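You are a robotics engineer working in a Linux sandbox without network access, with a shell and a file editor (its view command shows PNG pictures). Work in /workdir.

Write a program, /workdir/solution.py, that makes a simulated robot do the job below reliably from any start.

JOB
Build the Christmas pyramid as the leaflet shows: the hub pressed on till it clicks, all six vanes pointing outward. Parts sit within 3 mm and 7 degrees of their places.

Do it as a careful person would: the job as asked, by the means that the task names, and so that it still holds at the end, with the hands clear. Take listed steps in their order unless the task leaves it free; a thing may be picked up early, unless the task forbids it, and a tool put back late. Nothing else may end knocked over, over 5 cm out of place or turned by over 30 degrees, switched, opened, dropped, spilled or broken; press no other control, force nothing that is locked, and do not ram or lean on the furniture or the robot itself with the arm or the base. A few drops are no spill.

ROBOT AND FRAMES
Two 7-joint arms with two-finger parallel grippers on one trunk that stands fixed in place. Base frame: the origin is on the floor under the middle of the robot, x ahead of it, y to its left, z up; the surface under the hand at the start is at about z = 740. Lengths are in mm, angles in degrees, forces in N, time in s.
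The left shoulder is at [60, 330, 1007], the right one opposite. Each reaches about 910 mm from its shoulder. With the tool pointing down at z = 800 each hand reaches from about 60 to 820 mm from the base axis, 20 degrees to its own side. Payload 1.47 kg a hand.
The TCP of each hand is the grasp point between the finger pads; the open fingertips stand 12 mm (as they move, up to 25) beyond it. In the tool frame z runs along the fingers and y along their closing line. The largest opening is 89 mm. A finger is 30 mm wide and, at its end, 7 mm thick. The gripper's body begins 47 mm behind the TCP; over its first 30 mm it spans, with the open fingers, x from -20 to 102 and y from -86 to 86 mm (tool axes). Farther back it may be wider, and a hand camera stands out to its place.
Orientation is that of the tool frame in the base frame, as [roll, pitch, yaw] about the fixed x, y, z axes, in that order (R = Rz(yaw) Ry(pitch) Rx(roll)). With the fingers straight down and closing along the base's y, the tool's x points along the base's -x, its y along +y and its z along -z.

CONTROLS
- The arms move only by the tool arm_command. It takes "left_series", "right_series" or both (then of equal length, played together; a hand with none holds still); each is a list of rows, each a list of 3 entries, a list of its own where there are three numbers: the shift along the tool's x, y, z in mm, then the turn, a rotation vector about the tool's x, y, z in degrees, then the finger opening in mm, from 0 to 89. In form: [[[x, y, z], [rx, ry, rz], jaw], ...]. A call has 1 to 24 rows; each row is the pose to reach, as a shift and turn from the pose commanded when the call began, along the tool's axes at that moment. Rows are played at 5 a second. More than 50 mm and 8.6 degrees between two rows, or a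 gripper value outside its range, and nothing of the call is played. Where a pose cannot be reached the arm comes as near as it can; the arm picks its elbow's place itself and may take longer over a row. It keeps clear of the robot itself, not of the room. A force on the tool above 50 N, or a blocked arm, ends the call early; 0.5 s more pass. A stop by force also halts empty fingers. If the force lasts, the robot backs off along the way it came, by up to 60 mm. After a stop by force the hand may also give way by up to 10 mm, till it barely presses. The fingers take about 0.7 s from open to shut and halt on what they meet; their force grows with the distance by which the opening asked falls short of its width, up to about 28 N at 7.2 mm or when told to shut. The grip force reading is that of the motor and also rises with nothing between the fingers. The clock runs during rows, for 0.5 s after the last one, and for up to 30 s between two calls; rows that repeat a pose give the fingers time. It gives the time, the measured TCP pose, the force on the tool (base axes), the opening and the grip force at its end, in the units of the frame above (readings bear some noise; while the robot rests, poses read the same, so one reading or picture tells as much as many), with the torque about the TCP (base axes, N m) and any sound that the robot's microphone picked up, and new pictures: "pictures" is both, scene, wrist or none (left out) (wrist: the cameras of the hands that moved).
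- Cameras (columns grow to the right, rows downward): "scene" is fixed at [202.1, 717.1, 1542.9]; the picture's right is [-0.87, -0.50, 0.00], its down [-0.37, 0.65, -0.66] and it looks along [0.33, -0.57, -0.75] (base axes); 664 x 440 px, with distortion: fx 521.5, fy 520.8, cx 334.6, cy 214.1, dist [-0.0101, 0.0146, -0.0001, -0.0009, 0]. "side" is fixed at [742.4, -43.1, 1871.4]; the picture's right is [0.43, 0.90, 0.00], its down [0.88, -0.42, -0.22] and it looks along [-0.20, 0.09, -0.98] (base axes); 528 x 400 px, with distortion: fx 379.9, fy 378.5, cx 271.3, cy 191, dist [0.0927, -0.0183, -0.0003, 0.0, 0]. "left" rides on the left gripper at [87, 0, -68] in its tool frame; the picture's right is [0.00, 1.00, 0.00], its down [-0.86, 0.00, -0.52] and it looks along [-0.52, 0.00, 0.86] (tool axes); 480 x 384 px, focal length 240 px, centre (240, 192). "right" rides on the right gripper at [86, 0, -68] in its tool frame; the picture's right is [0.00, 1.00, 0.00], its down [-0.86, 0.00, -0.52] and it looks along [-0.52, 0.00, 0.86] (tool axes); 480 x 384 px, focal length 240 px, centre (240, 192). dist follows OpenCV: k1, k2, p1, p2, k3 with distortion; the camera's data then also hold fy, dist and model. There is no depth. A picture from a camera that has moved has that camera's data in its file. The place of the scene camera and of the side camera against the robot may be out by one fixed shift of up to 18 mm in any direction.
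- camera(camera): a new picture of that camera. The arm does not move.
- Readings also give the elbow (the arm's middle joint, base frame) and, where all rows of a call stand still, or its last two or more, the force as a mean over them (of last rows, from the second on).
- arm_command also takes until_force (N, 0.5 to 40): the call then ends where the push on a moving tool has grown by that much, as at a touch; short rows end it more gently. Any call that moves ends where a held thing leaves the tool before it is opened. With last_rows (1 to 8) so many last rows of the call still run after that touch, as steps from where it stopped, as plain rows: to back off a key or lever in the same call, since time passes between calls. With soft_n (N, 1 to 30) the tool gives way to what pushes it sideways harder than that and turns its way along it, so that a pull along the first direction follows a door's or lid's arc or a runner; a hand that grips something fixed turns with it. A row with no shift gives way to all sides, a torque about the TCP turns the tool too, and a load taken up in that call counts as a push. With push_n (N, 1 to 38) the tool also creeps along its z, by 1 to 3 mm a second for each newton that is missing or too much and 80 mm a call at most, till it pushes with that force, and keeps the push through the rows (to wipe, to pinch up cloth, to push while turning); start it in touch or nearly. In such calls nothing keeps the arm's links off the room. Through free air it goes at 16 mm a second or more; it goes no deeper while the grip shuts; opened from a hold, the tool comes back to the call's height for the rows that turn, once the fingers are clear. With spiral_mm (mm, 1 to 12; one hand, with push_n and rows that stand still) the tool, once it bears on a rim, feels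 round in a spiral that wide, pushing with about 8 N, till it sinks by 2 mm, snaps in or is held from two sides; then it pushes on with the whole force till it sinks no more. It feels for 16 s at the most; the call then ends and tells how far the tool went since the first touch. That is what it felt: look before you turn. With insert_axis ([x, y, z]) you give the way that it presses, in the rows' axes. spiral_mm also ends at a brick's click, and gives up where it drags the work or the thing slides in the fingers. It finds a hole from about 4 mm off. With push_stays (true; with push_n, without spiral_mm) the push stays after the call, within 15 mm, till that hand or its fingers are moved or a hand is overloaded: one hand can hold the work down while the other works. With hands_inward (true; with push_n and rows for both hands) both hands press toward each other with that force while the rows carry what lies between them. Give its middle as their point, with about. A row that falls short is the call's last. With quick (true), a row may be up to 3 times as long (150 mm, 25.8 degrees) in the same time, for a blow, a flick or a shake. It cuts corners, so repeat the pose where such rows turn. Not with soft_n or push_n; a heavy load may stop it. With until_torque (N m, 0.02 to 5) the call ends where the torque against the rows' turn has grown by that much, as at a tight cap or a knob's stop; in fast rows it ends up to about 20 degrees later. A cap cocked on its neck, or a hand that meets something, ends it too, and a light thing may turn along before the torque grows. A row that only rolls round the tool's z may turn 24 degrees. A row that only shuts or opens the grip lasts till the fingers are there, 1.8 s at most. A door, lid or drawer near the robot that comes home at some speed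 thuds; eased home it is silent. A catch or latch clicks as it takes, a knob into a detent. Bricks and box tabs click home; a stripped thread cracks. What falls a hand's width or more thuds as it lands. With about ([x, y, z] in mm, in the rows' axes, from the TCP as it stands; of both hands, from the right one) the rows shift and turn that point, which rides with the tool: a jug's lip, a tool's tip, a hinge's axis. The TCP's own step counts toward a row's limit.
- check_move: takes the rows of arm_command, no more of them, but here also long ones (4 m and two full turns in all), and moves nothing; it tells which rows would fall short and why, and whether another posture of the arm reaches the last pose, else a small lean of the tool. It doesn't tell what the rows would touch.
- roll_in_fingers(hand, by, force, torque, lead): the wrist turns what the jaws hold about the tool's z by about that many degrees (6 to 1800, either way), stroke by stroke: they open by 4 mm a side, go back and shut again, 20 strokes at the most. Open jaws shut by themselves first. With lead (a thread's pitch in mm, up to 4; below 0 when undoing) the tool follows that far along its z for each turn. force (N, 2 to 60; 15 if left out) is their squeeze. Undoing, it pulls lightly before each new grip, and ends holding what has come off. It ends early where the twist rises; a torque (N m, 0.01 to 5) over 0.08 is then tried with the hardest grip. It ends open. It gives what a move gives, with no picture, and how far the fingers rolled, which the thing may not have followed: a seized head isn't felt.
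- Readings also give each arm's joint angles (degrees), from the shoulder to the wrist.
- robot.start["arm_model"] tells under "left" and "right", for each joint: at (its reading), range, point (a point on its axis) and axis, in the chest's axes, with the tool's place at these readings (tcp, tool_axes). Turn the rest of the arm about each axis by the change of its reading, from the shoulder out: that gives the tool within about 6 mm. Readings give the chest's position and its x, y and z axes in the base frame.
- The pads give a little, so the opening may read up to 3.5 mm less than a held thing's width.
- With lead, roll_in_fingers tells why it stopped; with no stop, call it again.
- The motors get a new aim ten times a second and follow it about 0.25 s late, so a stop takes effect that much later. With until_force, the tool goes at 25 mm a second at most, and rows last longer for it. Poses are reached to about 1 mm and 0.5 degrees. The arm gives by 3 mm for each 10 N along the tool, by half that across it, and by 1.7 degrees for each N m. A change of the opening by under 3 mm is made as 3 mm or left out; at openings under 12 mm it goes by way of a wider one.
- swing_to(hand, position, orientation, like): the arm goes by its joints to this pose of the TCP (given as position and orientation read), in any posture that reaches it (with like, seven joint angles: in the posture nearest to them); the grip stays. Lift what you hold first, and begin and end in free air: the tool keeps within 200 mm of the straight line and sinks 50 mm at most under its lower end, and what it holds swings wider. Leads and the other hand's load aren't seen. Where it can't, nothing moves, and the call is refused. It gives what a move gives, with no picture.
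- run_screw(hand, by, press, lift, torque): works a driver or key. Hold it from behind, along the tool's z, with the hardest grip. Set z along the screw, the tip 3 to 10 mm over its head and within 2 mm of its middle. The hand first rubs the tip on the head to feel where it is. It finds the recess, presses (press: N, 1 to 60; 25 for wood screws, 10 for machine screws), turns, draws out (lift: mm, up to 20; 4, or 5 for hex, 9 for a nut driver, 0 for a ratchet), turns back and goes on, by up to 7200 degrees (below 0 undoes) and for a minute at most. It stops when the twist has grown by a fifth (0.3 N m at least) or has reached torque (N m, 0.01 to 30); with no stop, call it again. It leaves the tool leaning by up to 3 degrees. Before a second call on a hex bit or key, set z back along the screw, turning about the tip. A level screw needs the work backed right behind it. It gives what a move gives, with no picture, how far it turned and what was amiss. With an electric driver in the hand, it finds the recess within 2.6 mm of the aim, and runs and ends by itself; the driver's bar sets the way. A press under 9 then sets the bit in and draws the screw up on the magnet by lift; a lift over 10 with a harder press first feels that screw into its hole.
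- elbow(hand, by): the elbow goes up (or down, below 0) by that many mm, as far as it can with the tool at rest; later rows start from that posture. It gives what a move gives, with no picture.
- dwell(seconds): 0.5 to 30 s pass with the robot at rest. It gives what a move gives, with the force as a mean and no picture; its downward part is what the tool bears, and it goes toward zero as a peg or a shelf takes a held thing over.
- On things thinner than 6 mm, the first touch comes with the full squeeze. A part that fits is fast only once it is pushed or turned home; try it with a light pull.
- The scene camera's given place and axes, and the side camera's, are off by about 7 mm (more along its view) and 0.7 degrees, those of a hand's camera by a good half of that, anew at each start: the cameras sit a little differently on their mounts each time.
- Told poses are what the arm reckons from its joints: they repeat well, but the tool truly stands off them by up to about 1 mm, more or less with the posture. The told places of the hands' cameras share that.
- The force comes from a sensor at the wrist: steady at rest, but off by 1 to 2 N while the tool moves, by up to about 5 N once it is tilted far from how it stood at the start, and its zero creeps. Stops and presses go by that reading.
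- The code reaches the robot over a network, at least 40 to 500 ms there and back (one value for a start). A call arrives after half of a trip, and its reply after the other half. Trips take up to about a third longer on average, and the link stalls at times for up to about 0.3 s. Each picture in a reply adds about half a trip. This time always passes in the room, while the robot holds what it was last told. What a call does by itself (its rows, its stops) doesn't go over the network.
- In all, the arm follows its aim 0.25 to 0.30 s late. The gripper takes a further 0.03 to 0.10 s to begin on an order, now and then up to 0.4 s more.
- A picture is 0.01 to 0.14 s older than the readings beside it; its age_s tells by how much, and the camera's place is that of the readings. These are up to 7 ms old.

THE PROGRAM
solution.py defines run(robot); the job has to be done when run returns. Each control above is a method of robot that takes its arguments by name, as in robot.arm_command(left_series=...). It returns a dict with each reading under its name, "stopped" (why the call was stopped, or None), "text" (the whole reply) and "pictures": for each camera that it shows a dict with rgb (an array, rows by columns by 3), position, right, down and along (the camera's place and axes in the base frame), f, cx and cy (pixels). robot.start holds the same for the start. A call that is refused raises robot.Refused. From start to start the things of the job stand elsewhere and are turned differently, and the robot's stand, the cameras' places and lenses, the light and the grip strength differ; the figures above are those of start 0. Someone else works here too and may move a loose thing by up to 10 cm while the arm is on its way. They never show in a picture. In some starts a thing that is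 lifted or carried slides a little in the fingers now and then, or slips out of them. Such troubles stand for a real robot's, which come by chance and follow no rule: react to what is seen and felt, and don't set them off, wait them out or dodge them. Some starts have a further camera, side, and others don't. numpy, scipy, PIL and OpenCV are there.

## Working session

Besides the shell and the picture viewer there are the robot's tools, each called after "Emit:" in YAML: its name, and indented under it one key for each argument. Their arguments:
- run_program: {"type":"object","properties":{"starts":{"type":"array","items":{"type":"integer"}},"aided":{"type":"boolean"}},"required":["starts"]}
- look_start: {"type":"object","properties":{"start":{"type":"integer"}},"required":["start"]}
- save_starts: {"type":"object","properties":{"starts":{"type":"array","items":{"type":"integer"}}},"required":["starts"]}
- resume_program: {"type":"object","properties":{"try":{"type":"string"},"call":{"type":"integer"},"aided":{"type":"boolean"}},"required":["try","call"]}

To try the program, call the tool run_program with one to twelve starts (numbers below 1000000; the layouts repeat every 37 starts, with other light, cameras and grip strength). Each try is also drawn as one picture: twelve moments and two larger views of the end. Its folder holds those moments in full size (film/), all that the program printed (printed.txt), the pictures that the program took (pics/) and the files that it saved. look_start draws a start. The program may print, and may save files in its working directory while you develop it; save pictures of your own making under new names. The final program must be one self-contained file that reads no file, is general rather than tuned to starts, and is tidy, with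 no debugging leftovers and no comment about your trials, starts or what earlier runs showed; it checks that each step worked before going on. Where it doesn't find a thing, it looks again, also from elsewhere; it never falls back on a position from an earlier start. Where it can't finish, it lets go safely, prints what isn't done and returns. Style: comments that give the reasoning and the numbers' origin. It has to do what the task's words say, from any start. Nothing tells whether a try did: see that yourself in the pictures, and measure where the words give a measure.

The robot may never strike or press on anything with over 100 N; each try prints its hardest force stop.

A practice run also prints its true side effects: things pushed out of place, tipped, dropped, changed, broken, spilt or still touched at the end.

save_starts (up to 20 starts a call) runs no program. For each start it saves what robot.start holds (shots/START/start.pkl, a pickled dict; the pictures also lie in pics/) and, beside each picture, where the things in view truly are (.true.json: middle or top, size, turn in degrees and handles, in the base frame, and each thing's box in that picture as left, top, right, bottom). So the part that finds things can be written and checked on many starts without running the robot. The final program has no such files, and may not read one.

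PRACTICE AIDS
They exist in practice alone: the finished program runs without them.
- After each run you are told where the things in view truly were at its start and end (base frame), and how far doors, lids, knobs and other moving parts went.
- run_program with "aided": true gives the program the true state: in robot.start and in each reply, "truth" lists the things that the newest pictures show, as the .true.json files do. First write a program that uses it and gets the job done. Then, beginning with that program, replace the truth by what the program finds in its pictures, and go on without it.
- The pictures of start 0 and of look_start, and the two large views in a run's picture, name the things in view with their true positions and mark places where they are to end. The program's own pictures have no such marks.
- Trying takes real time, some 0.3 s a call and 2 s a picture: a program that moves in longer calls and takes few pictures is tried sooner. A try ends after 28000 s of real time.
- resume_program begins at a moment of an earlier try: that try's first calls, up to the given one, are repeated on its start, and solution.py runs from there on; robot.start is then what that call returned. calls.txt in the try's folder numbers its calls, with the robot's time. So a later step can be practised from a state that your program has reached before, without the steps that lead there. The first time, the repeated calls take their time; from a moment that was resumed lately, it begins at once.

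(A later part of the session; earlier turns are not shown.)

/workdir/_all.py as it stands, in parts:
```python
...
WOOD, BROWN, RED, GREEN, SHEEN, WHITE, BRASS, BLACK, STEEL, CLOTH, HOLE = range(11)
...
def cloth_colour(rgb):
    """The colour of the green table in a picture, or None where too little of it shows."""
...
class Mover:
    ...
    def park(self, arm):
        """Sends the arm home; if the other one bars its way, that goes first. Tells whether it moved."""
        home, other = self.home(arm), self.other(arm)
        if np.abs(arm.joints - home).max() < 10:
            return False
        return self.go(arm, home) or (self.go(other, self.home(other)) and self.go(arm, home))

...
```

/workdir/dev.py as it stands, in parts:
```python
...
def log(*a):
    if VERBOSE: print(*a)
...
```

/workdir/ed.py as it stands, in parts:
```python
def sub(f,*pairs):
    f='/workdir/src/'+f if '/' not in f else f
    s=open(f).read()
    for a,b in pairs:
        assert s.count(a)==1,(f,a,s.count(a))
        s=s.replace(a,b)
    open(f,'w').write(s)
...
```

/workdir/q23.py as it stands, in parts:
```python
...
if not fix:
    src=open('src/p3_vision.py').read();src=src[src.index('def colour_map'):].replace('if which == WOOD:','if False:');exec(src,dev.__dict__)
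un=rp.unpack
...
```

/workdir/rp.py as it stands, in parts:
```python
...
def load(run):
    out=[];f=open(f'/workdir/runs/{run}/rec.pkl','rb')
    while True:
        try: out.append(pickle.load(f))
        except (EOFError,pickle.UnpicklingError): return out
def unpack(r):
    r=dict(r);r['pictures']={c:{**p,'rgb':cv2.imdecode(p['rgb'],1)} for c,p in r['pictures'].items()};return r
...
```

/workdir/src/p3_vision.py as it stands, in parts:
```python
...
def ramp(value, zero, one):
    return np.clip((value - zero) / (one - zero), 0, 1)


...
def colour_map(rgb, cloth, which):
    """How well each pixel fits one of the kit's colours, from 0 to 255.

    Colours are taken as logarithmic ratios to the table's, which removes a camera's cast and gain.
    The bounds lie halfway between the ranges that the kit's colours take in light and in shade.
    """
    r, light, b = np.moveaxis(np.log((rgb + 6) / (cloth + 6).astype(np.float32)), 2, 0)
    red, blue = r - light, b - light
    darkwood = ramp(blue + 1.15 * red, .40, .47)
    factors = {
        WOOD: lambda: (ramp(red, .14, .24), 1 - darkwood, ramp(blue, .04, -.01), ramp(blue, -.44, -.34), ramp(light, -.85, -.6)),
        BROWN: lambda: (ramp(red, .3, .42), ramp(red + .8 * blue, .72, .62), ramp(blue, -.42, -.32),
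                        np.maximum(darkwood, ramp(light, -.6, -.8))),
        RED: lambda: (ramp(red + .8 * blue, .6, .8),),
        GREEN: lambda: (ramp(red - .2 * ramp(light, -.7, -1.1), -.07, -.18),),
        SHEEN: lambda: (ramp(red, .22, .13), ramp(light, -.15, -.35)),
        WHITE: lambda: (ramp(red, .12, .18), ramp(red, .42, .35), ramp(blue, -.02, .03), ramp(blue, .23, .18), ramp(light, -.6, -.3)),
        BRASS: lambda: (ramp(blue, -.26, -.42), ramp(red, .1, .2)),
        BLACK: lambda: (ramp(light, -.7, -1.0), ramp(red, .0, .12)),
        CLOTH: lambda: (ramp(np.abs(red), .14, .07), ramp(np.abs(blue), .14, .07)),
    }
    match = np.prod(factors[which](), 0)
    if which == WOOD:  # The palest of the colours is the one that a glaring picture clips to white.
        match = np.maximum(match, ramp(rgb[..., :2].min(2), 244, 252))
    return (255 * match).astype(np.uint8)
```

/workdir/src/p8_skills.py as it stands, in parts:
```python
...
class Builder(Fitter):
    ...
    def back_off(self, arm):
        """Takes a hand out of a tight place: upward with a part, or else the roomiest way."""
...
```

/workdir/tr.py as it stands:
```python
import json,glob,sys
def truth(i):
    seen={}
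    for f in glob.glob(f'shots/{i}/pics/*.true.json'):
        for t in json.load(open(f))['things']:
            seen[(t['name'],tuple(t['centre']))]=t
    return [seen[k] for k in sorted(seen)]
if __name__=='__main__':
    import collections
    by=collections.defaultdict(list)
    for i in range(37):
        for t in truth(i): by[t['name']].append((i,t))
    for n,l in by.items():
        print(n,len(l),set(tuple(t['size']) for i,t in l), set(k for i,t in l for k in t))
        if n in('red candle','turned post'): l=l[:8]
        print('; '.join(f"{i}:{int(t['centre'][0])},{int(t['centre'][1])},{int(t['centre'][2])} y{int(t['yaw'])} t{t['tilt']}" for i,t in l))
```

```bash
cd /workdir && cat src/p3b_search.py
```

```text
# ---------------------------------------------------------------------------------------------
# Finding things
# ---------------------------------------------------------------------------------------------

# The colour by which each part is sought, and the turns about its own z that leave it the same.
MAIN_COLOUR = {'spindle': WHITE, 'hub': WOOD, 'bar': RED, 'post': WOOD, 'candle': RED, 'fir': GREEN, 'vane': WOOD}
PERIOD = {'base': 180, 'cup': 0, 'spindle': 120, 'hub': 60, 'bar': 180, 'post': 0, 'candle': 0, 'fir': 0, 'vane': 360}


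def screens_of(things, *without):
    return [(thing.shape, thing.at) for thing in things if thing not in without]


def evidence(view, colour, things=()):
    """+1 where the colour shows, -1 where it doesn't, 0 where something known accounts for the pixel."""
    known = [piece for thing in things for piece, own in zip(thing.pieces(), thing.shape.colours)
             if thing.kind not in SLABS or own in (colour, WHITE, BRASS)]
    out = view.colour(colour) / np.float32(127.5) - 1
    out[view.screened | view.mask(known, 3)] = 0
    return out


def from_above(views, maps, grid):
    """The mean of the views' maps at a level grid of points, drawn toward 0 where few views tell."""
    total, weight = np.zeros((2, *grid.shape[:2]), np.float32)
    for view, image in zip(views, maps):
        uv, depth = view.project(grid)
        seen = sample(image, uv, cv2.BORDER_CONSTANT) * (depth > 50)
        total += seen
        weight += np.abs(seen)
    return total / (weight + 0.7)


def level_grid(bounds, step, z):
    (x0, y0), (x1, y1) = bounds
    return np.stack(np.broadcast_arrays(*np.ix_(np.arange(x0, x1, step), np.arange(y0, y1, step)), z), -1)


def find_table(views):
    """The corners (near right, far left) of the green table top, as far as the views show it."""
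    grid = level_grid(((100, -1000), (1500, 1000)), 8, TABLE)
    green = from_above(views, [evidence(view, CLOTH) for view in views], grid) > 0.3
    green = grid[ndimage.binary_opening(green, np.ones((5, 5)))][:, :2]
    return np.array([green.min(0), green.max(0)]) if len(green) > 500 else None


def find_slab(kind, views, things, table):
    """Finds one of the large flat things: its colours within its outline, and not around it."""
    shape, step = SHAPES[kind], 4
    grid = level_grid(table + [[-20], [20]], step, TABLE + (5 if kind == 'leaflet' else BOARD_TOP))
    pieces = {colour: np.flatnonzero(shape.colours == colour)[-4:] for colour in set(shape.colours)}
    plans = {colour: from_above(views, [evidence(view, colour, things) for view in views], grid) for colour in pieces}
    size = step * int(norm(shape.points[:, :2]).max() / step + 5)
    square = level_grid(((-size, -size), (size + 1, size + 1)), step, 0.0)
    kernels = {}
    for colour, chosen in pieces.items():
        gap = np.min([shape.gaps(square.reshape(-1, 3) + shape.centres[k, 2] * Z)[:, k] for k in chosen], 0)
        front = square[..., 0].ravel() < (40 if kind == 'leaflet' else np.inf)  # behind the leaflet all is white
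        inside, around = front & (gap < 0), front & (gap > 3) & (gap < 16)
        kernels[colour] = (inside / inside.sum() - around / around.sum()).reshape(square.shape[:2]) / 2 / len(pieces)
    best = (0.35, None)
    for yaw in (range(-45, 46, 3) if kind == 'leaflet' else range(0, 180, 3)):
        spin = cv2.getRotationMatrix2D((size / step, size / step), yaw, 1)
        score = sum(cv2.filter2D(plans[colour], -1, cv2.warpAffine(kernel, spin, kernel.shape), borderType=cv2.BORDER_CONSTANT)
                    for colour, kernel in kernels.items())
        if score.max() > best[0]:
            best = (score.max(), pose((*grid.reshape(-1, 3)[score.argmax(), :2], TABLE)) @ turn(yaw * Z))
    if best[1] is None:
        return None
    # The base is nearly square, so only its edges and holes tell which way it is turned.
    bodies = [fit(views, [Body(shape, best[1] @ turn(yaw * Z), (8, 8, 0.5, 0.1, 0.1, 3))], screens_of(things),
                  reaches=(10, 6, 3, 2), slack=0.5, spacing=6)[0] for yaw in ((0, 90) if kind == 'base' else (0,))]
    best = max(bodies, key=merit)
    return Thing(kind, flat_on_table(best.at), views) if merit(best) > 0.4 else None


def flat_on_table(at):
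    return pose((*at[:2, 3], TABLE)) @ turn(azimuth(at[:3, 0]) * Z)


@lru_cache(maxsize=None)
def patches(kind):
    """Even samples of the part's surface in its main colour, with normals as long as their share of it."""
    shape, random = SHAPES[kind], np.random.default_rng(0)
    hulls = [hull for hull, colour in zip(shape.hulls, shape.colours) if colour == MAIN_COLOUR[kind]]
    corners = np.vstack([hull.points[hull.simplices] for hull in hulls])
    normals = np.vstack([hull.equations[:, :3] for hull in hulls])
    areas = norm(np.cross(corners[:, 1] - corners[:, 0], corners[:, 2] - corners[:, 0]))
    chosen = random.choice(len(areas), 3000, p=areas / areas.sum())
    points = (corners[chosen] * random.dirichlet((1, 1, 1), len(chosen))[..., None]).sum(1)
    outside = shape.gaps(points + 0.3 * normals[chosen]).min(1) > 0
    points, normals = points[outside], normals[chosen][outside]
    keep, far = [0], np.inf
    while len(keep) < 110:
        far = np.minimum(far, norm(points - points[keep[-1]]) + 4 * norm(normals - normals[keep[-1]]))
        keep.append(far.argmax())
    return points[keep], normals[keep] * 4 / len(keep)


def lying(kind):
    """How a part is turned when it lies on its side, as follows from its outline."""
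    if kind == 'vane':
        return [turn(-7 * Y) @ turn(roll * X) for roll in (-86, 94)]
    return [turn({'fir': 95, 'spindle': 107}.get(kind, 90) * X)]


@lru_cache(maxsize=None)
def attitudes(kind):
    """Orientations to try for a part: upright ones, lying ones, and random ones for all the rest."""
    yaws = [turn(yaw * Z) for yaw in range(0, 360, 8)]
    return (np.array(yaws[:1 if PERIOD[kind] < 180 else None])[:, :3, :3],
            np.array([yaw @ rest for yaw in yaws for rest in lying(kind)])[:, :3, :3],
            Rotation.random(2000 if kind == 'vane' else 200, random_state=0).as_matrix())


def cover(kind, axes, places, views, maps):
    """For many poses, how much of the part's colour the part would cover, less the rest that it would."""
    points, normals = patches(kind)
    turned = axes.transpose(0, 2, 1)
    world = points @ turned + places[:, None]
    score = 0
    for view, image in zip(views, maps):
        facing = np.maximum((unit(view.eye - world[:, 0])[:, None] @ axes)[:, 0] @ normals.T, 0)
        score = score + (facing * sample(image, view.project(world)[0], cv2.BORDER_CONSTANT)).sum(1)
    sunk = TABLE - 3 - world[..., 2].min(1)
    return score / len(views) - 0.03 * np.maximum(sunk, 0)


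def best_views(views, point, count):
    """The views that show a point largest, from directions that differ."""
    shown = []
    for view in views:
        uv, depth = view.project(point)
        if depth > 50 and view.shows(uv, 10) and not view.screened[int(uv[1]), int(uv[0])]:
            shown.append(view)
    chosen = []
    while shown and len(chosen) < count:
        chosen.append(min(shown, key=lambda view: norm(view.eye - point) * (
            1 + sum(ramp(angle(view.eye - point, other.eye - point), 30, 0) for other in chosen))))
        shown.remove(chosen[-1])
    return chosen


def guesses_at(kind, point, views, maps):
    """A few unlike poses in which the part would best cover the patch of its colour at a point.

    The best poses are shaken at random by ever less, and each keeps the best of its variants.
    """
    random, points = np.random.default_rng(0), patches(kind)[0]
    middle, found = points.mean(0), []
    length = np.linalg.svd(points - middle, full_matrices=False)[2][0]
    anchors = middle + np.outer((-1, 0, 1), length) * np.std(points @ length)
    for axes, free, wanted in zip(attitudes(kind), (Z, Z, np.ones(3)), (1, 2, 4 if kind == 'vane' else 1)):
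        axes, places = np.tile(axes, (3, 1, 1)), np.vstack([point - axes @ anchor for anchor in anchors])
        scores = cover(kind, axes, places, views, maps)
        for keep, size in ((25, 8), (15, 6), (10, 4), (6, 2.5), (5, 1.5)):
            order = np.argsort(-scores)[:keep * wanted]
            jitter = random.normal(size=(2, len(order), 16, 3)) * size * (np.arange(16) > 0)[:, None]
            centres = np.repeat(places[order] + axes[order] @ middle, 16, 0) + jitter[0].reshape(-1, 3)
            axes = Rotation.from_rotvec(jitter[1].reshape(-1, 3) * free, degrees=True).as_matrix() @ np.repeat(axes[order], 16, 0)
            places = centres - axes @ middle
            scores = cover(kind, axes, places, views, maps)
            order = scores.reshape(-1, 16).argmax(1) + 16 * np.arange(len(order))
            axes, places, scores = axes[order], places[order], scores[order]
        wanted += len(found)
        for k in np.argsort(-scores):
            at = pose(places[k], axes[k])
            if len(found) < wanted and all(differ(kind, at, other) > 7 for _, other in found):
                found.append((scores[k], at))
    best = max(score for score, _ in found)
    return [at for score, at in found if score >= best - 0.5 * abs(best)]


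def tipped_at(point):
    """A spindle with its platter at a point, resting on pin and rim; their sizes make it lean by 25 degrees."""
    leans = [turn(25 * heading(a)) for a in range(0, 360, 24)]
    return [pose((*(point - apply(lean, PLATTER_TOP * Z))[:2], TABLE + 3)) @ lean for lean in leans]


def between_shadows(views, things, bounds, z):
    """Poses for a post that lies on wood of its own colour, where it shows only as a stripe between two shadows."""
    grid, square, maps = level_grid(bounds, 2, z), level_grid(((-60, -60), (61, 61)), 2, 0.0), []
    for view in views:
        grey, unknown = np.log(view.rgb.sum(-1) + 1), evidence(view, WOOD, things) != 0
        maps.append(np.clip(10 * (grey - cv2.GaussianBlur(grey, (0, 0), 8)), -1, 1) * unknown)
    plan, yaws, scores, guesses = from_above(views, maps, grid), range(0, 180, 5), [], []
    for yaw in yaws:
        along, across = np.abs(square @ heading(yaw)) < 55, np.abs(square @ heading(yaw + 90))
        stripe, shadows = along & (across < 6), along & (across > 9) & (across < 15)  # the shaft's radius is 9 mm
        scores.append(cv2.filter2D(plan, -1, stripe / stripe.sum() - shadows / shadows.sum(), borderType=cv2.BORDER_CONSTANT))
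    scores = np.array(scores)
    for _ in range(12):
        k, i, j = np.unravel_index(scores.argmax(), scores.shape)
        guesses.append(pose(grid[i, j]) @ turn(yaws[k] * Z) @ turn(90 * Y) @ pose(-SHAPES['post'].middle))
        scores[:, norm(grid - grid[i, j]) < 8] = 0
    return guesses


def differ(kind, a, b):
    """How far the part's ends are apart in two poses, its likeness under turns left aside."""
    marks = {'vane': ((0, 0, 0), (0, 0, 48), (75, 0, 28))}.get(kind, np.outer((0, SHAPES[kind].points[:, 2].max()), Z))
    if kind == 'bar':
        marks = np.array([(90, 0, 8), (-90, 0, 8)])
        return min(norm(apply(a, marks) - apply(b, marks[::way])).max() for way in (1, -1))
    return norm(apply(a, marks) - apply(b, marks)).max()


def look_alikes(kind, at):
    """The poses that may be mistaken for this one: end over end, or turned by part of a period."""
    shape = SHAPES[kind]
    if kind == 'vane':
        return [at @ turn(180 * X, BLADE[:3, 3])]
    if kind in ('spindle', 'hub'):
        return [at @ turn(yaw * Z) for yaw in range(15, PERIOD[kind], 15)]
    if kind == 'bar':
        return [at @ turn(90 * X, shape.middle)]
    return [at @ turn(180 * X, shape.middle)] * int(at[2, 2] < 0.9)


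def upright(at, about):
    return turn_onto(at[:3, 2], Z, apply(at, about)) @ at


def best_fit(kind, guesses, views, screens):
    """Fits each guess to the edges, then the best one's look-alikes, and returns the best body."""
    shape = SHAPES[kind]

    def fitted(at, reaches):
        # The bar is alike on both faces, and none of the others can stand on its head.
        if at[2, 2] < (0 if kind == 'bar' else -0.9):
            at = at @ turn(180 * X, shape.middle)
        standing = angle(at[:3, 2], Z) < 7
        tilt = 1.0 if standing else 8
        body = Body(shape, upright(at, shape.middle) if standing else at, (4, 4, 4, tilt, tilt, 10 if PERIOD[kind] else 0.1))
        return fit(views, [body], screens, reaches, slack=0.4, spacing=3)[0]

    best = max((fitted(at, (6, 4, 2)) for at in guesses), key=merit)
    if best.support > 0.35:
        best = max((fitted(at, (5, 3, 2)) for at in [best.at, *look_alikes(kind, best.at)]), key=merit)
    return best


def merit(body):
    return body.support * body.length / (body.length + 30)


def overlap(kind, at, thing):
    """The share of a part's surface that lies on or in another thing."""
    return (thing.shape.gaps(apply(inv(thing.at) @ at, patches(kind)[0])).min(1) < 1.5).mean()


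def plausible(kind, at, things):
    """Whether a part in this pose is not within another thing, and either low down or resting on something."""
    points = apply(at, np.vstack([SHAPES[kind].points, patches(kind)[0]]))
    rests = points[:, 2].min() < TABLE + 2 * BOARD_TOP or any(thing.shape.gaps(apply(inv(thing.at), points)).min() < 8 for thing in things)
    return rests and all(overlap(kind, at, thing) < 0.35 for thing in things if thing.kind not in SLABS)


def find_parts(kind, count, views, things, bounds, top=TABLE + 60):
    """Finds up to `count` more parts of a kind within bounds, starting from patches of their colour."""
    found, colour = [], MAIN_COLOUR[kind]
    maps = {view: evidence(view, colour, things) for view in views}
    grids = np.array([level_grid(bounds, 4, z) for z in np.arange(TABLE + 6, top, 8)])
    grown = [cv2.dilate(image, np.ones((3, 3))) for image in maps.values()]
    solid = ramp(np.array([from_above(views, grown, grid) for grid in grids]), 0.2, 0.6)
    size = {'spindle': 20, 'hub': 16}.get(kind, 7)
    peaks = ndimage.gaussian_filter(solid, (0.7, size / 4, size / 4), mode='constant')
    for _ in range(count + 8):
        if len(found) == count or peaks.max() < 0.1:
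            break
        point = grids.reshape(-1, 3)[peaks.argmax()]
        peaks[norm(grids - point) < 2.5 * size] = 0
        near = best_views(views, point, 4)
        if not near:
            continue
        guesses = guesses_at(kind, point, near, [maps[view] for view in near]) + (tipped_at(point) if kind == 'spindle' else [])
        body = best_fit(kind, guesses, near, screens_of(things + found))
        covered = cover(kind, body.at[None, :3, :3], body.at[None, :3, 3], near, [maps[view] for view in near])[0]
        TRACE.append((kind, point, body, covered, len(near)))
        # A bright ground bleeds into the rim of a small part, so good edges may make up for some colour.
        if merit(body) + 0.5 * min(covered - 0.05, 0) > 0.55 and plausible(kind, body.at, things + found):
            found.append(Thing(kind, body.at, near))
            for view, image in maps.items():
                image[view.mask(found[-1].pieces(), 2)] = 0
            nearby = norm(grids - found[-1].middle) < found[-1].shape.radius + 40
            peaks[nearby] *= found[-1].shape.gaps(apply(inv(body.at), grids[nearby] * (1, 1, 0) + point * Z)).min(1) > 12
    return found

TRACE = []
```

```bash
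cd /workdir && export OMP_NUM_THREADS=1 OPENBLAS_NUM_THREADS=1 && cat > q24.py <<'E'
from rp import *
out=[]
for run in sorted(glob.glob('runs/0[12]*')):
    try:
        f=open(run+'/rec.pkl','rb');g={'left':[],'right':[]}
        for i in range(40):
            name,k,r,_=pickle.load(f)
            if isinstance(r,str) or 'pictures' not in r: continue
            for c,p in unpack(r)['pictures'].items():
                if c in g:
                    k=cloth_colour(p['rgb'])
                    if k is not None: g[c].append(k[1])
        out+=[(int(np.median(g[c])),run[5:],c) for c in g]
    except Exception as e: pass
seen={}
for v,r,c in out: seen[(r[4:],c)]=v
a=np.array(sorted(seen.values()));print(len(a),np.percentile(a,[0,5,25,50,75,95,99,100]));print(sorted((v,k) for k,v in seen.items())[-8:])
E
python q24.py
```

```text
142 [125.   136.1  153.   162.   171.   189.9  196.77 224.  ]
[(190, ('start112', 'right')), (191, ('start30', 'left')), (192, ('start114', 'right')), (193, ('start31', 'right')), (195, ('start74', 'right')), (195, ('start75', 'left')), (198, ('start89', 'right')), (224, ('start119', 'right'))]
```

```bash
cd /workdir && export OMP_NUM_THREADS=1 OPENBLAS_NUM_THREADS=1 && for f in 0 1; do (timeout 560 python q23.py 024 7 8 $f 0; timeout 500 python q23.py 024 4 10 $f 195) > v/o$f.txt 2>&1 & done; wait; cat v/o0.txt; echo; cat v/o1.txt
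```

```text
024_start119 32s [174, 229] {'vane': 2} base 0.8 | spindle 1.6 | fir 1.8 | post 0.9 | bar 0.6 | candle 1.8 | vane 235.2 | 
024_start116 32s [197, 179] {'vane': 1} base 0.1 | spindle 1.6 | fir 0.9 | post 0.6 | bar 0.7 | candle 0.9 | vane 1.5 | 
024_start117 22s [181, 190] {} base 0.4 | spindle 1.0 | fir 1.3 | post 0.4 | bar 0.8 | candle 0.6 | vane 1.2 | 
024_start118 25s [191, 214] {} base 0.4 | spindle 2.5 | fir 2.6 | post 0.6 | bar 1.0 | candle 1.6 | vane 3.1 | 
024_start119 32s [217, 229] {'hub': 1, 'vane': 2} base 0.8 | spindle 1.5 | fir 1.8 | post 0.9 | bar 0.8 | candle 1.9 | vane 235.1 | 
024_start120 31s [221, 216] {'vane': 1} base 0.3 | spindle 2.6 | fir 0.5 | post 0.9 | bar 0.4 | candle 1.6 | vane 154.6 | 
024_start121 27s [191, 211] {'hub': 1, 'vane': 3} base 0.6 | spindle 1.8 | fir 0.6 | post 0.6 | bar 0.9 | candle 0.7 | vane 127.2 | 

024_start119 26s [174, 229] {'vane': 6} base 0.8 | spindle 1.6 | fir 1.8 | post 0.9 | bar 0.6 | candle 1.7 | vane -1.0 | 
024_start116 27s [197, 179] {} base 0.1 | spindle 1.6 | fir 0.9 | post 0.7 | bar 0.8 | candle 0.7 | vane 1.6 | 
024_start117 26s [181, 190] {} base 0.4 | spindle 1.0 | fir 1.3 | post 0.4 | bar 0.8 | candle 0.6 | vane 1.2 | 
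024_start118 26s [191, 214] {} base 0.4 | spindle 2.5 | fir 2.6 | post 0.5 | bar 1.0 | candle 1.9 | vane 3.3 | 
024_start119 26s [217, 229] {'vane': 6} base 0.8 | spindle 1.7 | fir 1.8 | post 1.0 | bar 0.8 | candle 1.9 | vane -1.0 | 
024_start120 25s [221, 216] {} base 0.3 | spindle 2.8 | fir 0.5 | post 1.2 | bar 0.4 | candle 1.6 | vane 1.6 | 
024_start121 25s [191, 211] {'vane': 2} base 0.6 | spindle 1.8 | fir 0.6 | post 0.6 | bar 0.9 | candle 0.7 | vane 250.4 | 
```

```bash
cd /workdir && export OMP_NUM_THREADS=1 OPENBLAS_NUM_THREADS=1 && python - <<'E'
from ed import *
sub('p3_vision.py',("""    if which == WOOD:  # The palest of the colours is the one that a glaring picture clips to white.
        match = np.maximum(match, ramp(rgb[..., :2].min(2), 244, 252))
""","""    if which == WOOD:  # Glare clips pale wood to plain white, so such pixels speak neither for nor against it.
        match = np.maximum(match, 0.5 * ramp(rgb[..., :2].min(2), 244, 252))
"""))
E
(timeout 560 python q23.py 024 7 8 1 0; timeout 500 python q23.py 024 4 7 1 195) > v/o0.txt 2>&1 & (timeout 500 python q23.py 024 7 10 1 195) > v/o1.txt 2>&1; wait; cat v/o0.txt v/o1.txt
```

```text
024_start119 23s [174, 229] {} base 0.8 | spindle 1.6 | fir 1.8 | post 0.9 | bar 0.6 | candle 1.7 | vane 2.0 | 
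024_start116 24s [197, 179] {} base 0.1 | spindle 1.6 | fir 0.8 | post 0.6 | bar 0.7 | candle 0.8 | vane 1.5 | 
024_start117 23s [181, 190] {} base 0.4 | spindle 1.0 | fir 1.3 | post 0.4 | bar 0.8 | candle 0.6 | vane 1.2 | 
024_start118 18s [191, 214] {} base 0.4 | spindle 2.5 | fir 2.7 | post 0.5 | bar 1.0 | candle 1.5 | vane 3.2 | 
024_start119 21s [217, 229] {} base 0.8 | spindle 1.5 | fir 1.8 | post 0.9 | bar 0.8 | candle 1.9 | vane 2.0 | 
024_start120 26s [221, 216] {} base 0.3 | spindle 2.7 | fir 0.5 | post 1.1 | bar 0.4 | candle 1.6 | vane 1.6 | 
024_start121 31s [191, 211] {} base 0.6 | spindle 1.8 | fir 0.6 | post 0.6 | bar 0.9 | candle 0.7 | vane 1.2 | 
```

```bash
cd /workdir && sed -n 560,726p src/p8_skills.py; cat rec.py
```

```text
    def grasp(self, hold):
        self.trying = hold
        if self.get_ready(hold):
            self.pick_up(hold)

    def rescue(self):
        """Takes or pushes away a part that the pyramid would hem in. Tells whether there was one."""
        for part in self.endangered():
            hold = self.any_pick([part])
            push = not hold and self.early_pushes < EARLY_PUSHES and self.push_plan(part)
            log('rescue', part.kind, hold and _sh(hold), bool(push), np.round(part.middle))
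            if hold:
                self.grasp(hold)
            elif push:
                self.early_pushes += 1
                self.nudge(part, *push)
            if hold or push:
                return True
        return False

    def fetch(self, kind):
        """Picks up a part. Where none can go straight to a seat, one is fetched to be put down elsewhere."""
        parts = self.loose(kind)
        if not parts[0].creeps and self.rescue():
            return
        picks = [hold for part in parts for hold in self.picks(part)]
        plan = self.plan(picks, kind)
        # No pose suits a part better than standing upright, so if that gives no plan, the seat is to blame.
        stuck = [] if plan else [hold for hold in picks if hold.part.tilt < 5 and hold.end]
        stand = (stuck or self.out_of_reach(parts[0])) and self.better_stand(parts[0], stuck)
        if stand:
            self.drag_base(*stand)
            return
        log(kind, 't=%.0f cpu %.0f' % (self.robot.t, _time.process_time()), *([show(plan), np.round(plan.pick.part.middle), 'tilt %.0f' % plan.pick.part.tilt] if plan else ['no plan']))
        hold = plan.pick if plan else self.any_pick(parts)
        if hold:
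            self.grasp(hold)
            return
        part = parts[self.searches % len(parts)]
        push = self.push_plan(part)
        if push is None:
            self.lose(part, 'cannot be gripped where it seems to lie')
        self.nudge(part, *push)

    def deliver(self, arm):
        self.check_fingers(arm)
        kind, plan = arm.held.kind, self.plan_from_hand(arm)
        log(' deliver', plan and show(plan))
        if plan is None:
            self.lay_down(arm)
            raise Mishap(f'the {kind} could not be brought to a seat as it was held')
        elif plan.meeting:
            self.trying = plan.place
            self.hand_over(arm, plan.place, plan.meeting)
        else:
            self.trying = plan.place
            self.put_in(plan.place)

    def back_off(self, arm):
        """Takes a hand out of a tight place: upward with a part, or else the roomiest way."""
        obstacles = self.obstacles()

        def gap(shift):
            tool = pose(shift) @ arm.at
            return min(obstacles.hand_gap(tool, arm.width), obstacles.load_gap(arm.held, tool @ arm.in_hand) if arm.held else ROOMY)

        if gap(0 * Z) < 12:
            ways = [Z] if arm.held else [-arm.at[:3, 2], unit(Z - arm.at[:3, 2]), Z]
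            arm.shift(BACK * max(ways, key=lambda way: sum(gap(way * far) for far in (5, 12, 25, BACK))), step=2, until_force=6)
            if arm.stopped and arm.held:
                # The part is caught, and pulling on would drag the work along.
                self.forget(arm.held)
                self.let_go(arm, arm.hold.grip.release, arm.hold.end.way_out)

    def recover(self):
        self.failed += filter(None, [self.trying])
        self.trying = None
        for arm in self.arms:
            if arm.held and arm.emptied:
                self.forget(arm.held)
                arm.held = None
            self.back_off(arm)
            if arm.held and not arm.emptied:
                self.check_held(arm)

    def inspect(self):
        """Looks at the finished pyramid from all round, since a later step may have undone an earlier one."""
        base = self.built('base')[0]
        views = self.look_round(base.middle + 110 * Z, 4, (270, 340), (15, 30, 45))
        self.refind_base(views)
        self.refind_rotor(views)
        self.review(views, square_round(base.middle, 150), sure=False)
        parts = self.built('candle') + self.built('vane')
        for part, body in zip(parts, self.measure(views, parts, FINE) if views else ()):
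            local = inv(turned_like(part.kind, self.seat_pose(part.seat), part.at)) @ part.at
            log('  final', part.kind, '%.2f' % merit(body), np.round(local[:3, 3], 1), np.round(rotvec(local), 1))
            if merit(body) > 0.6 and not self.sits(part.kind, part.at, part.seat):
                self.check_seated(part, views)
        if self.last_seen is not None:
            raise Mishap('something is amiss with the pyramid')

    def step(self):
        """Does the next thing that is due. Tells whether the job is done."""
        holder, kind = next((arm for arm in self.arms if arm.held), None), self.due()
        self.keep_over, self.trying = None, None
        if self.table is None:
            self.first_look()
        elif self.last_seen is not None or self.missing('base') or (kind and not self.loose(kind) and self.missing(kind)):
            self.search()
            for wanted in filter(None, ('base', self.due())):
                if self.missing(wanted) and not self.loose(wanted):
                    raise Mishap(f'the {wanted} is not to be found')
        elif holder and holder.held.kind == kind:
            self.deliver(holder)
        elif holder:
            self.lay_down(holder)
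        elif kind is None:
            self.inspect()
            return True
        elif self.loose(kind):
            self.fetch(kind)
        else:
            self.tamp(self.built('hub')[0])
        return False

    def build(self):
        """Goes on until the job is done, or until many steps in a row have built nothing new."""
        most, idle, trouble = 0, 0, None
        while idle < PATIENCE:
            try:
                if trouble:
                    trouble = None
                    self.recover()
                if self.step():
                    return True
            except (Mishap, self.robot.Refused) as mishap:
                log('MISHAP', mishap)
                trouble = mishap
                print(f'Trying again: {mishap}.')
            count = sum(thing.fast for thing in self.things if thing.seat)
            if count > most:
                most, idle, self.failed, self.doubted = count, 0, [], []
            idle += 1
        return False

    def finish(self):
        """Puts down what is still held, and takes the hands away."""
        self.keep_over = None
        for arm in self.arms:
            with suppress(Mishap, self.robot.Refused):
                self.back_off(arm)
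                if arm.held:
                    self.lay_down(arm)
        for arm in self.arms:
            with suppress(Mishap, self.robot.Refused):
                self.park(arm)


def run(robot):
    builder = Builder(robot)
    done = builder.build()
    builder.finish()
    log('END', done)
    if done:
        print('The pyramid is built.')
    else:
        print('Not done:', ', '.join(builder.undone()) or 'the last check of the pyramid')


# ---- development recorder ----
import pickle as _pickle, time as _time, sys as _sys
np.set_printoptions(precision=2, suppress=True, linewidth=200)
_logf = []
def log(*a):
    if not _logf: _logf.extend([open('log.txt', 'w'), open('states.pkl', 'wb')])
    if not _M: return
    m = _M[-1]; n = getattr(m.robot, 'n', 0)
    print(n, ' '.join(' '.join(str(x) for x in a).split()), file=_logf[0], flush=True)
    _pickle.dump(dict(n=n, label=str(a[0]), things=[(t.kind, t.at, SEATS.index(t.seat) if t.seat else None) for t in m.things], table=m.table,
                      arms=[(b.mount.at, b.joints, b.at, b.width, m.things.index(b.held) if b.held in m.things else None) for b in m.arms]), _logf[1]); _logf[1].flush()
_M = []
_init = Mover.__init__
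def _i(s, robot): _init(s, robot); _M.append(s)
Mover.__init__ = _i
def _sh(h): return f"{h.arm.side[0]}w{h.grip.width:.0f}l{h.lean}t{angle(h.end.tool[:3,2],-Z):.0f}({h.weakness:.1f},{h.cost:.1f})"
def show(p): return f"{p.cost:.1f} "+_sh(p.pick)+('=>' if p.meeting else '-')+_sh(p.place)
class Recorder:
    def __init__(s, robot):
        s.r = robot; s.start = robot.start; s.Refused = robot.Refused; s.f = open('rec.pkl', 'wb'); s.n = 0; s.t = 0
        s.put(('start', {}, robot.start))
    def put(s, x):
        n, k, r = x
        if isinstance(r, dict):
            r = dict(r); r['pictures'] = {c: {**p, 'rgb': cv2.imencode('.png', p['rgb'])[1]} for c, p in (r.get('pictures') or {}).items() if c in ('left', 'right')}
        _pickle.dump((n, k, r, _time.process_time()), s.f); s.f.flush()
    def __getattr__(s, name):
        def call(**k):
            s.n += 1
            try: r = getattr(s.r, name)(**k)
            except s.Refused as e:
                s.put((name, k, str(e))); raise
            s.t = r.get('t', s.t); s.put((name, k, r)); return r
        return call
_run = run
def run(robot):
    _run(Recorder(robot))
```

```bash
cd /workdir && export OMP_NUM_THREADS=1 OPENBLAS_NUM_THREADS=1 && python - <<'E'
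from ed import *
sub('p8_skills.py',("""            except (Mishap, self.robot.Refused) as mishap:
                log('MISHAP', mishap)
                trouble = mishap
                print(f'Trying again: {mishap}.')
""","""            except Exception as mishap:  # A refused call or a fit that breaks down is met like any other mishap.
                log('MISHAP', mishap, '' if isinstance(mishap, (Mishap, self.robot.Refused)) else 'CRASH ' + __import__('traceback').format_exc())
                trouble = mishap
                print(f'Trying again: {mishap}.')
"""),
("""            with suppress(Mishap, self.robot.Refused):
                self.back_off(arm)""","""            with suppress(Exception):
                self.back_off(arm)"""),
("""            with suppress(Mishap, self.robot.Refused):
                self.park(arm)""","""            with suppress(Exception):
                self.park(arm)"""))
E
./mk.sh; cat smoke.py | head -80; (timeout 550 python smoke.py 0 3 > v/s0.txt 2>&1 &); timeout 550 python smoke.py 1 4 > v/s1.txt 2>&1; sleep 20; tail -n 8 v/s0.txt v/s1.txt
```

```text
"""runs the whole control flow on a world with perfect vision and a kinematic robot"""
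from t5 import *
import dev,traceback
def fit_(views,bodies,*a,**k):
    for b in bodies: b.support,b.length,b.covariance=0.95,600.,np.eye(6)*.01
    return bodies
dev.fit=fit_;dev.coloured=lambda *a,**k:1.;dev.find_parts=lambda *a,**k:[];dev.find_slab=lambda *a,**k:None
class Sim(Fake):
    clicks=True
    def arm_command(s,**k):
        r=super().arm_command(**k);m=s.m
        for a in m.arms:
            if a.side+"_series" in k and a.jaw==0 and (a.held or m.trying): s.state[a.side+'_width']=(a.hold if a.held else m.trying).grip.width
        r=dict(s.state);f=sys._getframe(1);names=[]
        while f: names.append(f.f_code.co_name);f=f.f_back
        if 'press_home' in names and (s.clicks or 'tamp' in names): r['heard']='snap'
        return r
    def dwell(s,seconds): s.t+=seconds;s.n+=1;return dict(s.state)
def prepare(i):
    m=world(i);s=Sim(m.robot.start);s.m=m;m.robot=s
    for a in m.arms: a.robot=s;a.read(s.state)
    return m,s
if __name__=='__main__':
  for i in sys.argv[1:]:
    m,s=prepare(int(i.rstrip('tv')));s.clicks='t' not in i;t0=time.time();out=[]
    dev.log=lambda *a:out.append(' '.join(map(str,a))) if 'v' in i or str(a[0]).strip() in('MISHAP','rescue','drag','tamp','lay_down at','search') else None
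    dev.print=lambda *a:None
    try: done=m.build();m.finish()
    except Exception: traceback.print_exc();done='CRASH'
    print(i,done,m.undone(),'t %.0f cpu %.0f'%(s.t,time.time()-t0),'|'.join(x[:50] for x in out[:14]),flush=True)
==> v/s0.txt <==
0 True [] t 1691 cpu 331   lay_down at [ 484. -107.  755.]|MISHAP the fir could not be brought to a seat as i

==> v/s1.txt <==
1 True [] t 1700 cpu 222 rescue vane rw9l-50t37(1.3,1.7) False [872. -44. 7|  lay_down at [ 570. -586.  745.]|drag [-90.   0.   0.] rw20l-15t15(0.3,0.9)|search [] [626.67 -42.08 760.9 ]
4 True [] t 1628 cpu 142 
```

```bash
cd /workdir && pkill -f smoke.py; rm -rf /tmp/src_025; cp -r src /tmp/src_025; cat ov.sh lg.sh
```

```text
#!/bin/bash
# overview of a run: steps and mishaps
for r in "$@"; do echo "== $r"; grep -E "^[0-9]+ (spindle|fir|post|bar|candle|hub|vane) t=|MISHAP|SLID|lower to|lay_down|seated merit" runs/$r/log.txt | sed -E 's/^([0-9]+) (spindle|fir|post|bar|candle|hub|vane) t=.*(=>).*/\1:\2=>/; s/^([0-9]+) (spindle|fir|post|bar|candle|hub|vane) t=.*/\1:\2/; s/.*lower to.*/./; s/.*SLID.*/S/; s/.*seated merit ([0-9.]+).*/(\1)/; s/^([0-9]+) MISHAP (the )?/\1![/; s/(\![^|]*)$/\1]/; s/.*lay_down.*/LAY/' | tr '\n' ' ' | sed -E 's/\. /./g' | cut -c1-${W:-700}; echo; done
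#!/bin/bash
# lg.sh run from to
awk -v a=${2:-0} -v b=${3:-99999} '$1>=a && $1<=b' /workdir/runs/$1/log.txt | grep -v -E "^[0-9]+ \[" | sed -E 's/stopped in row [0-9]+ \((left|right) hand\): the force on the tool changed.*/touch/' | cut -c1-130
```

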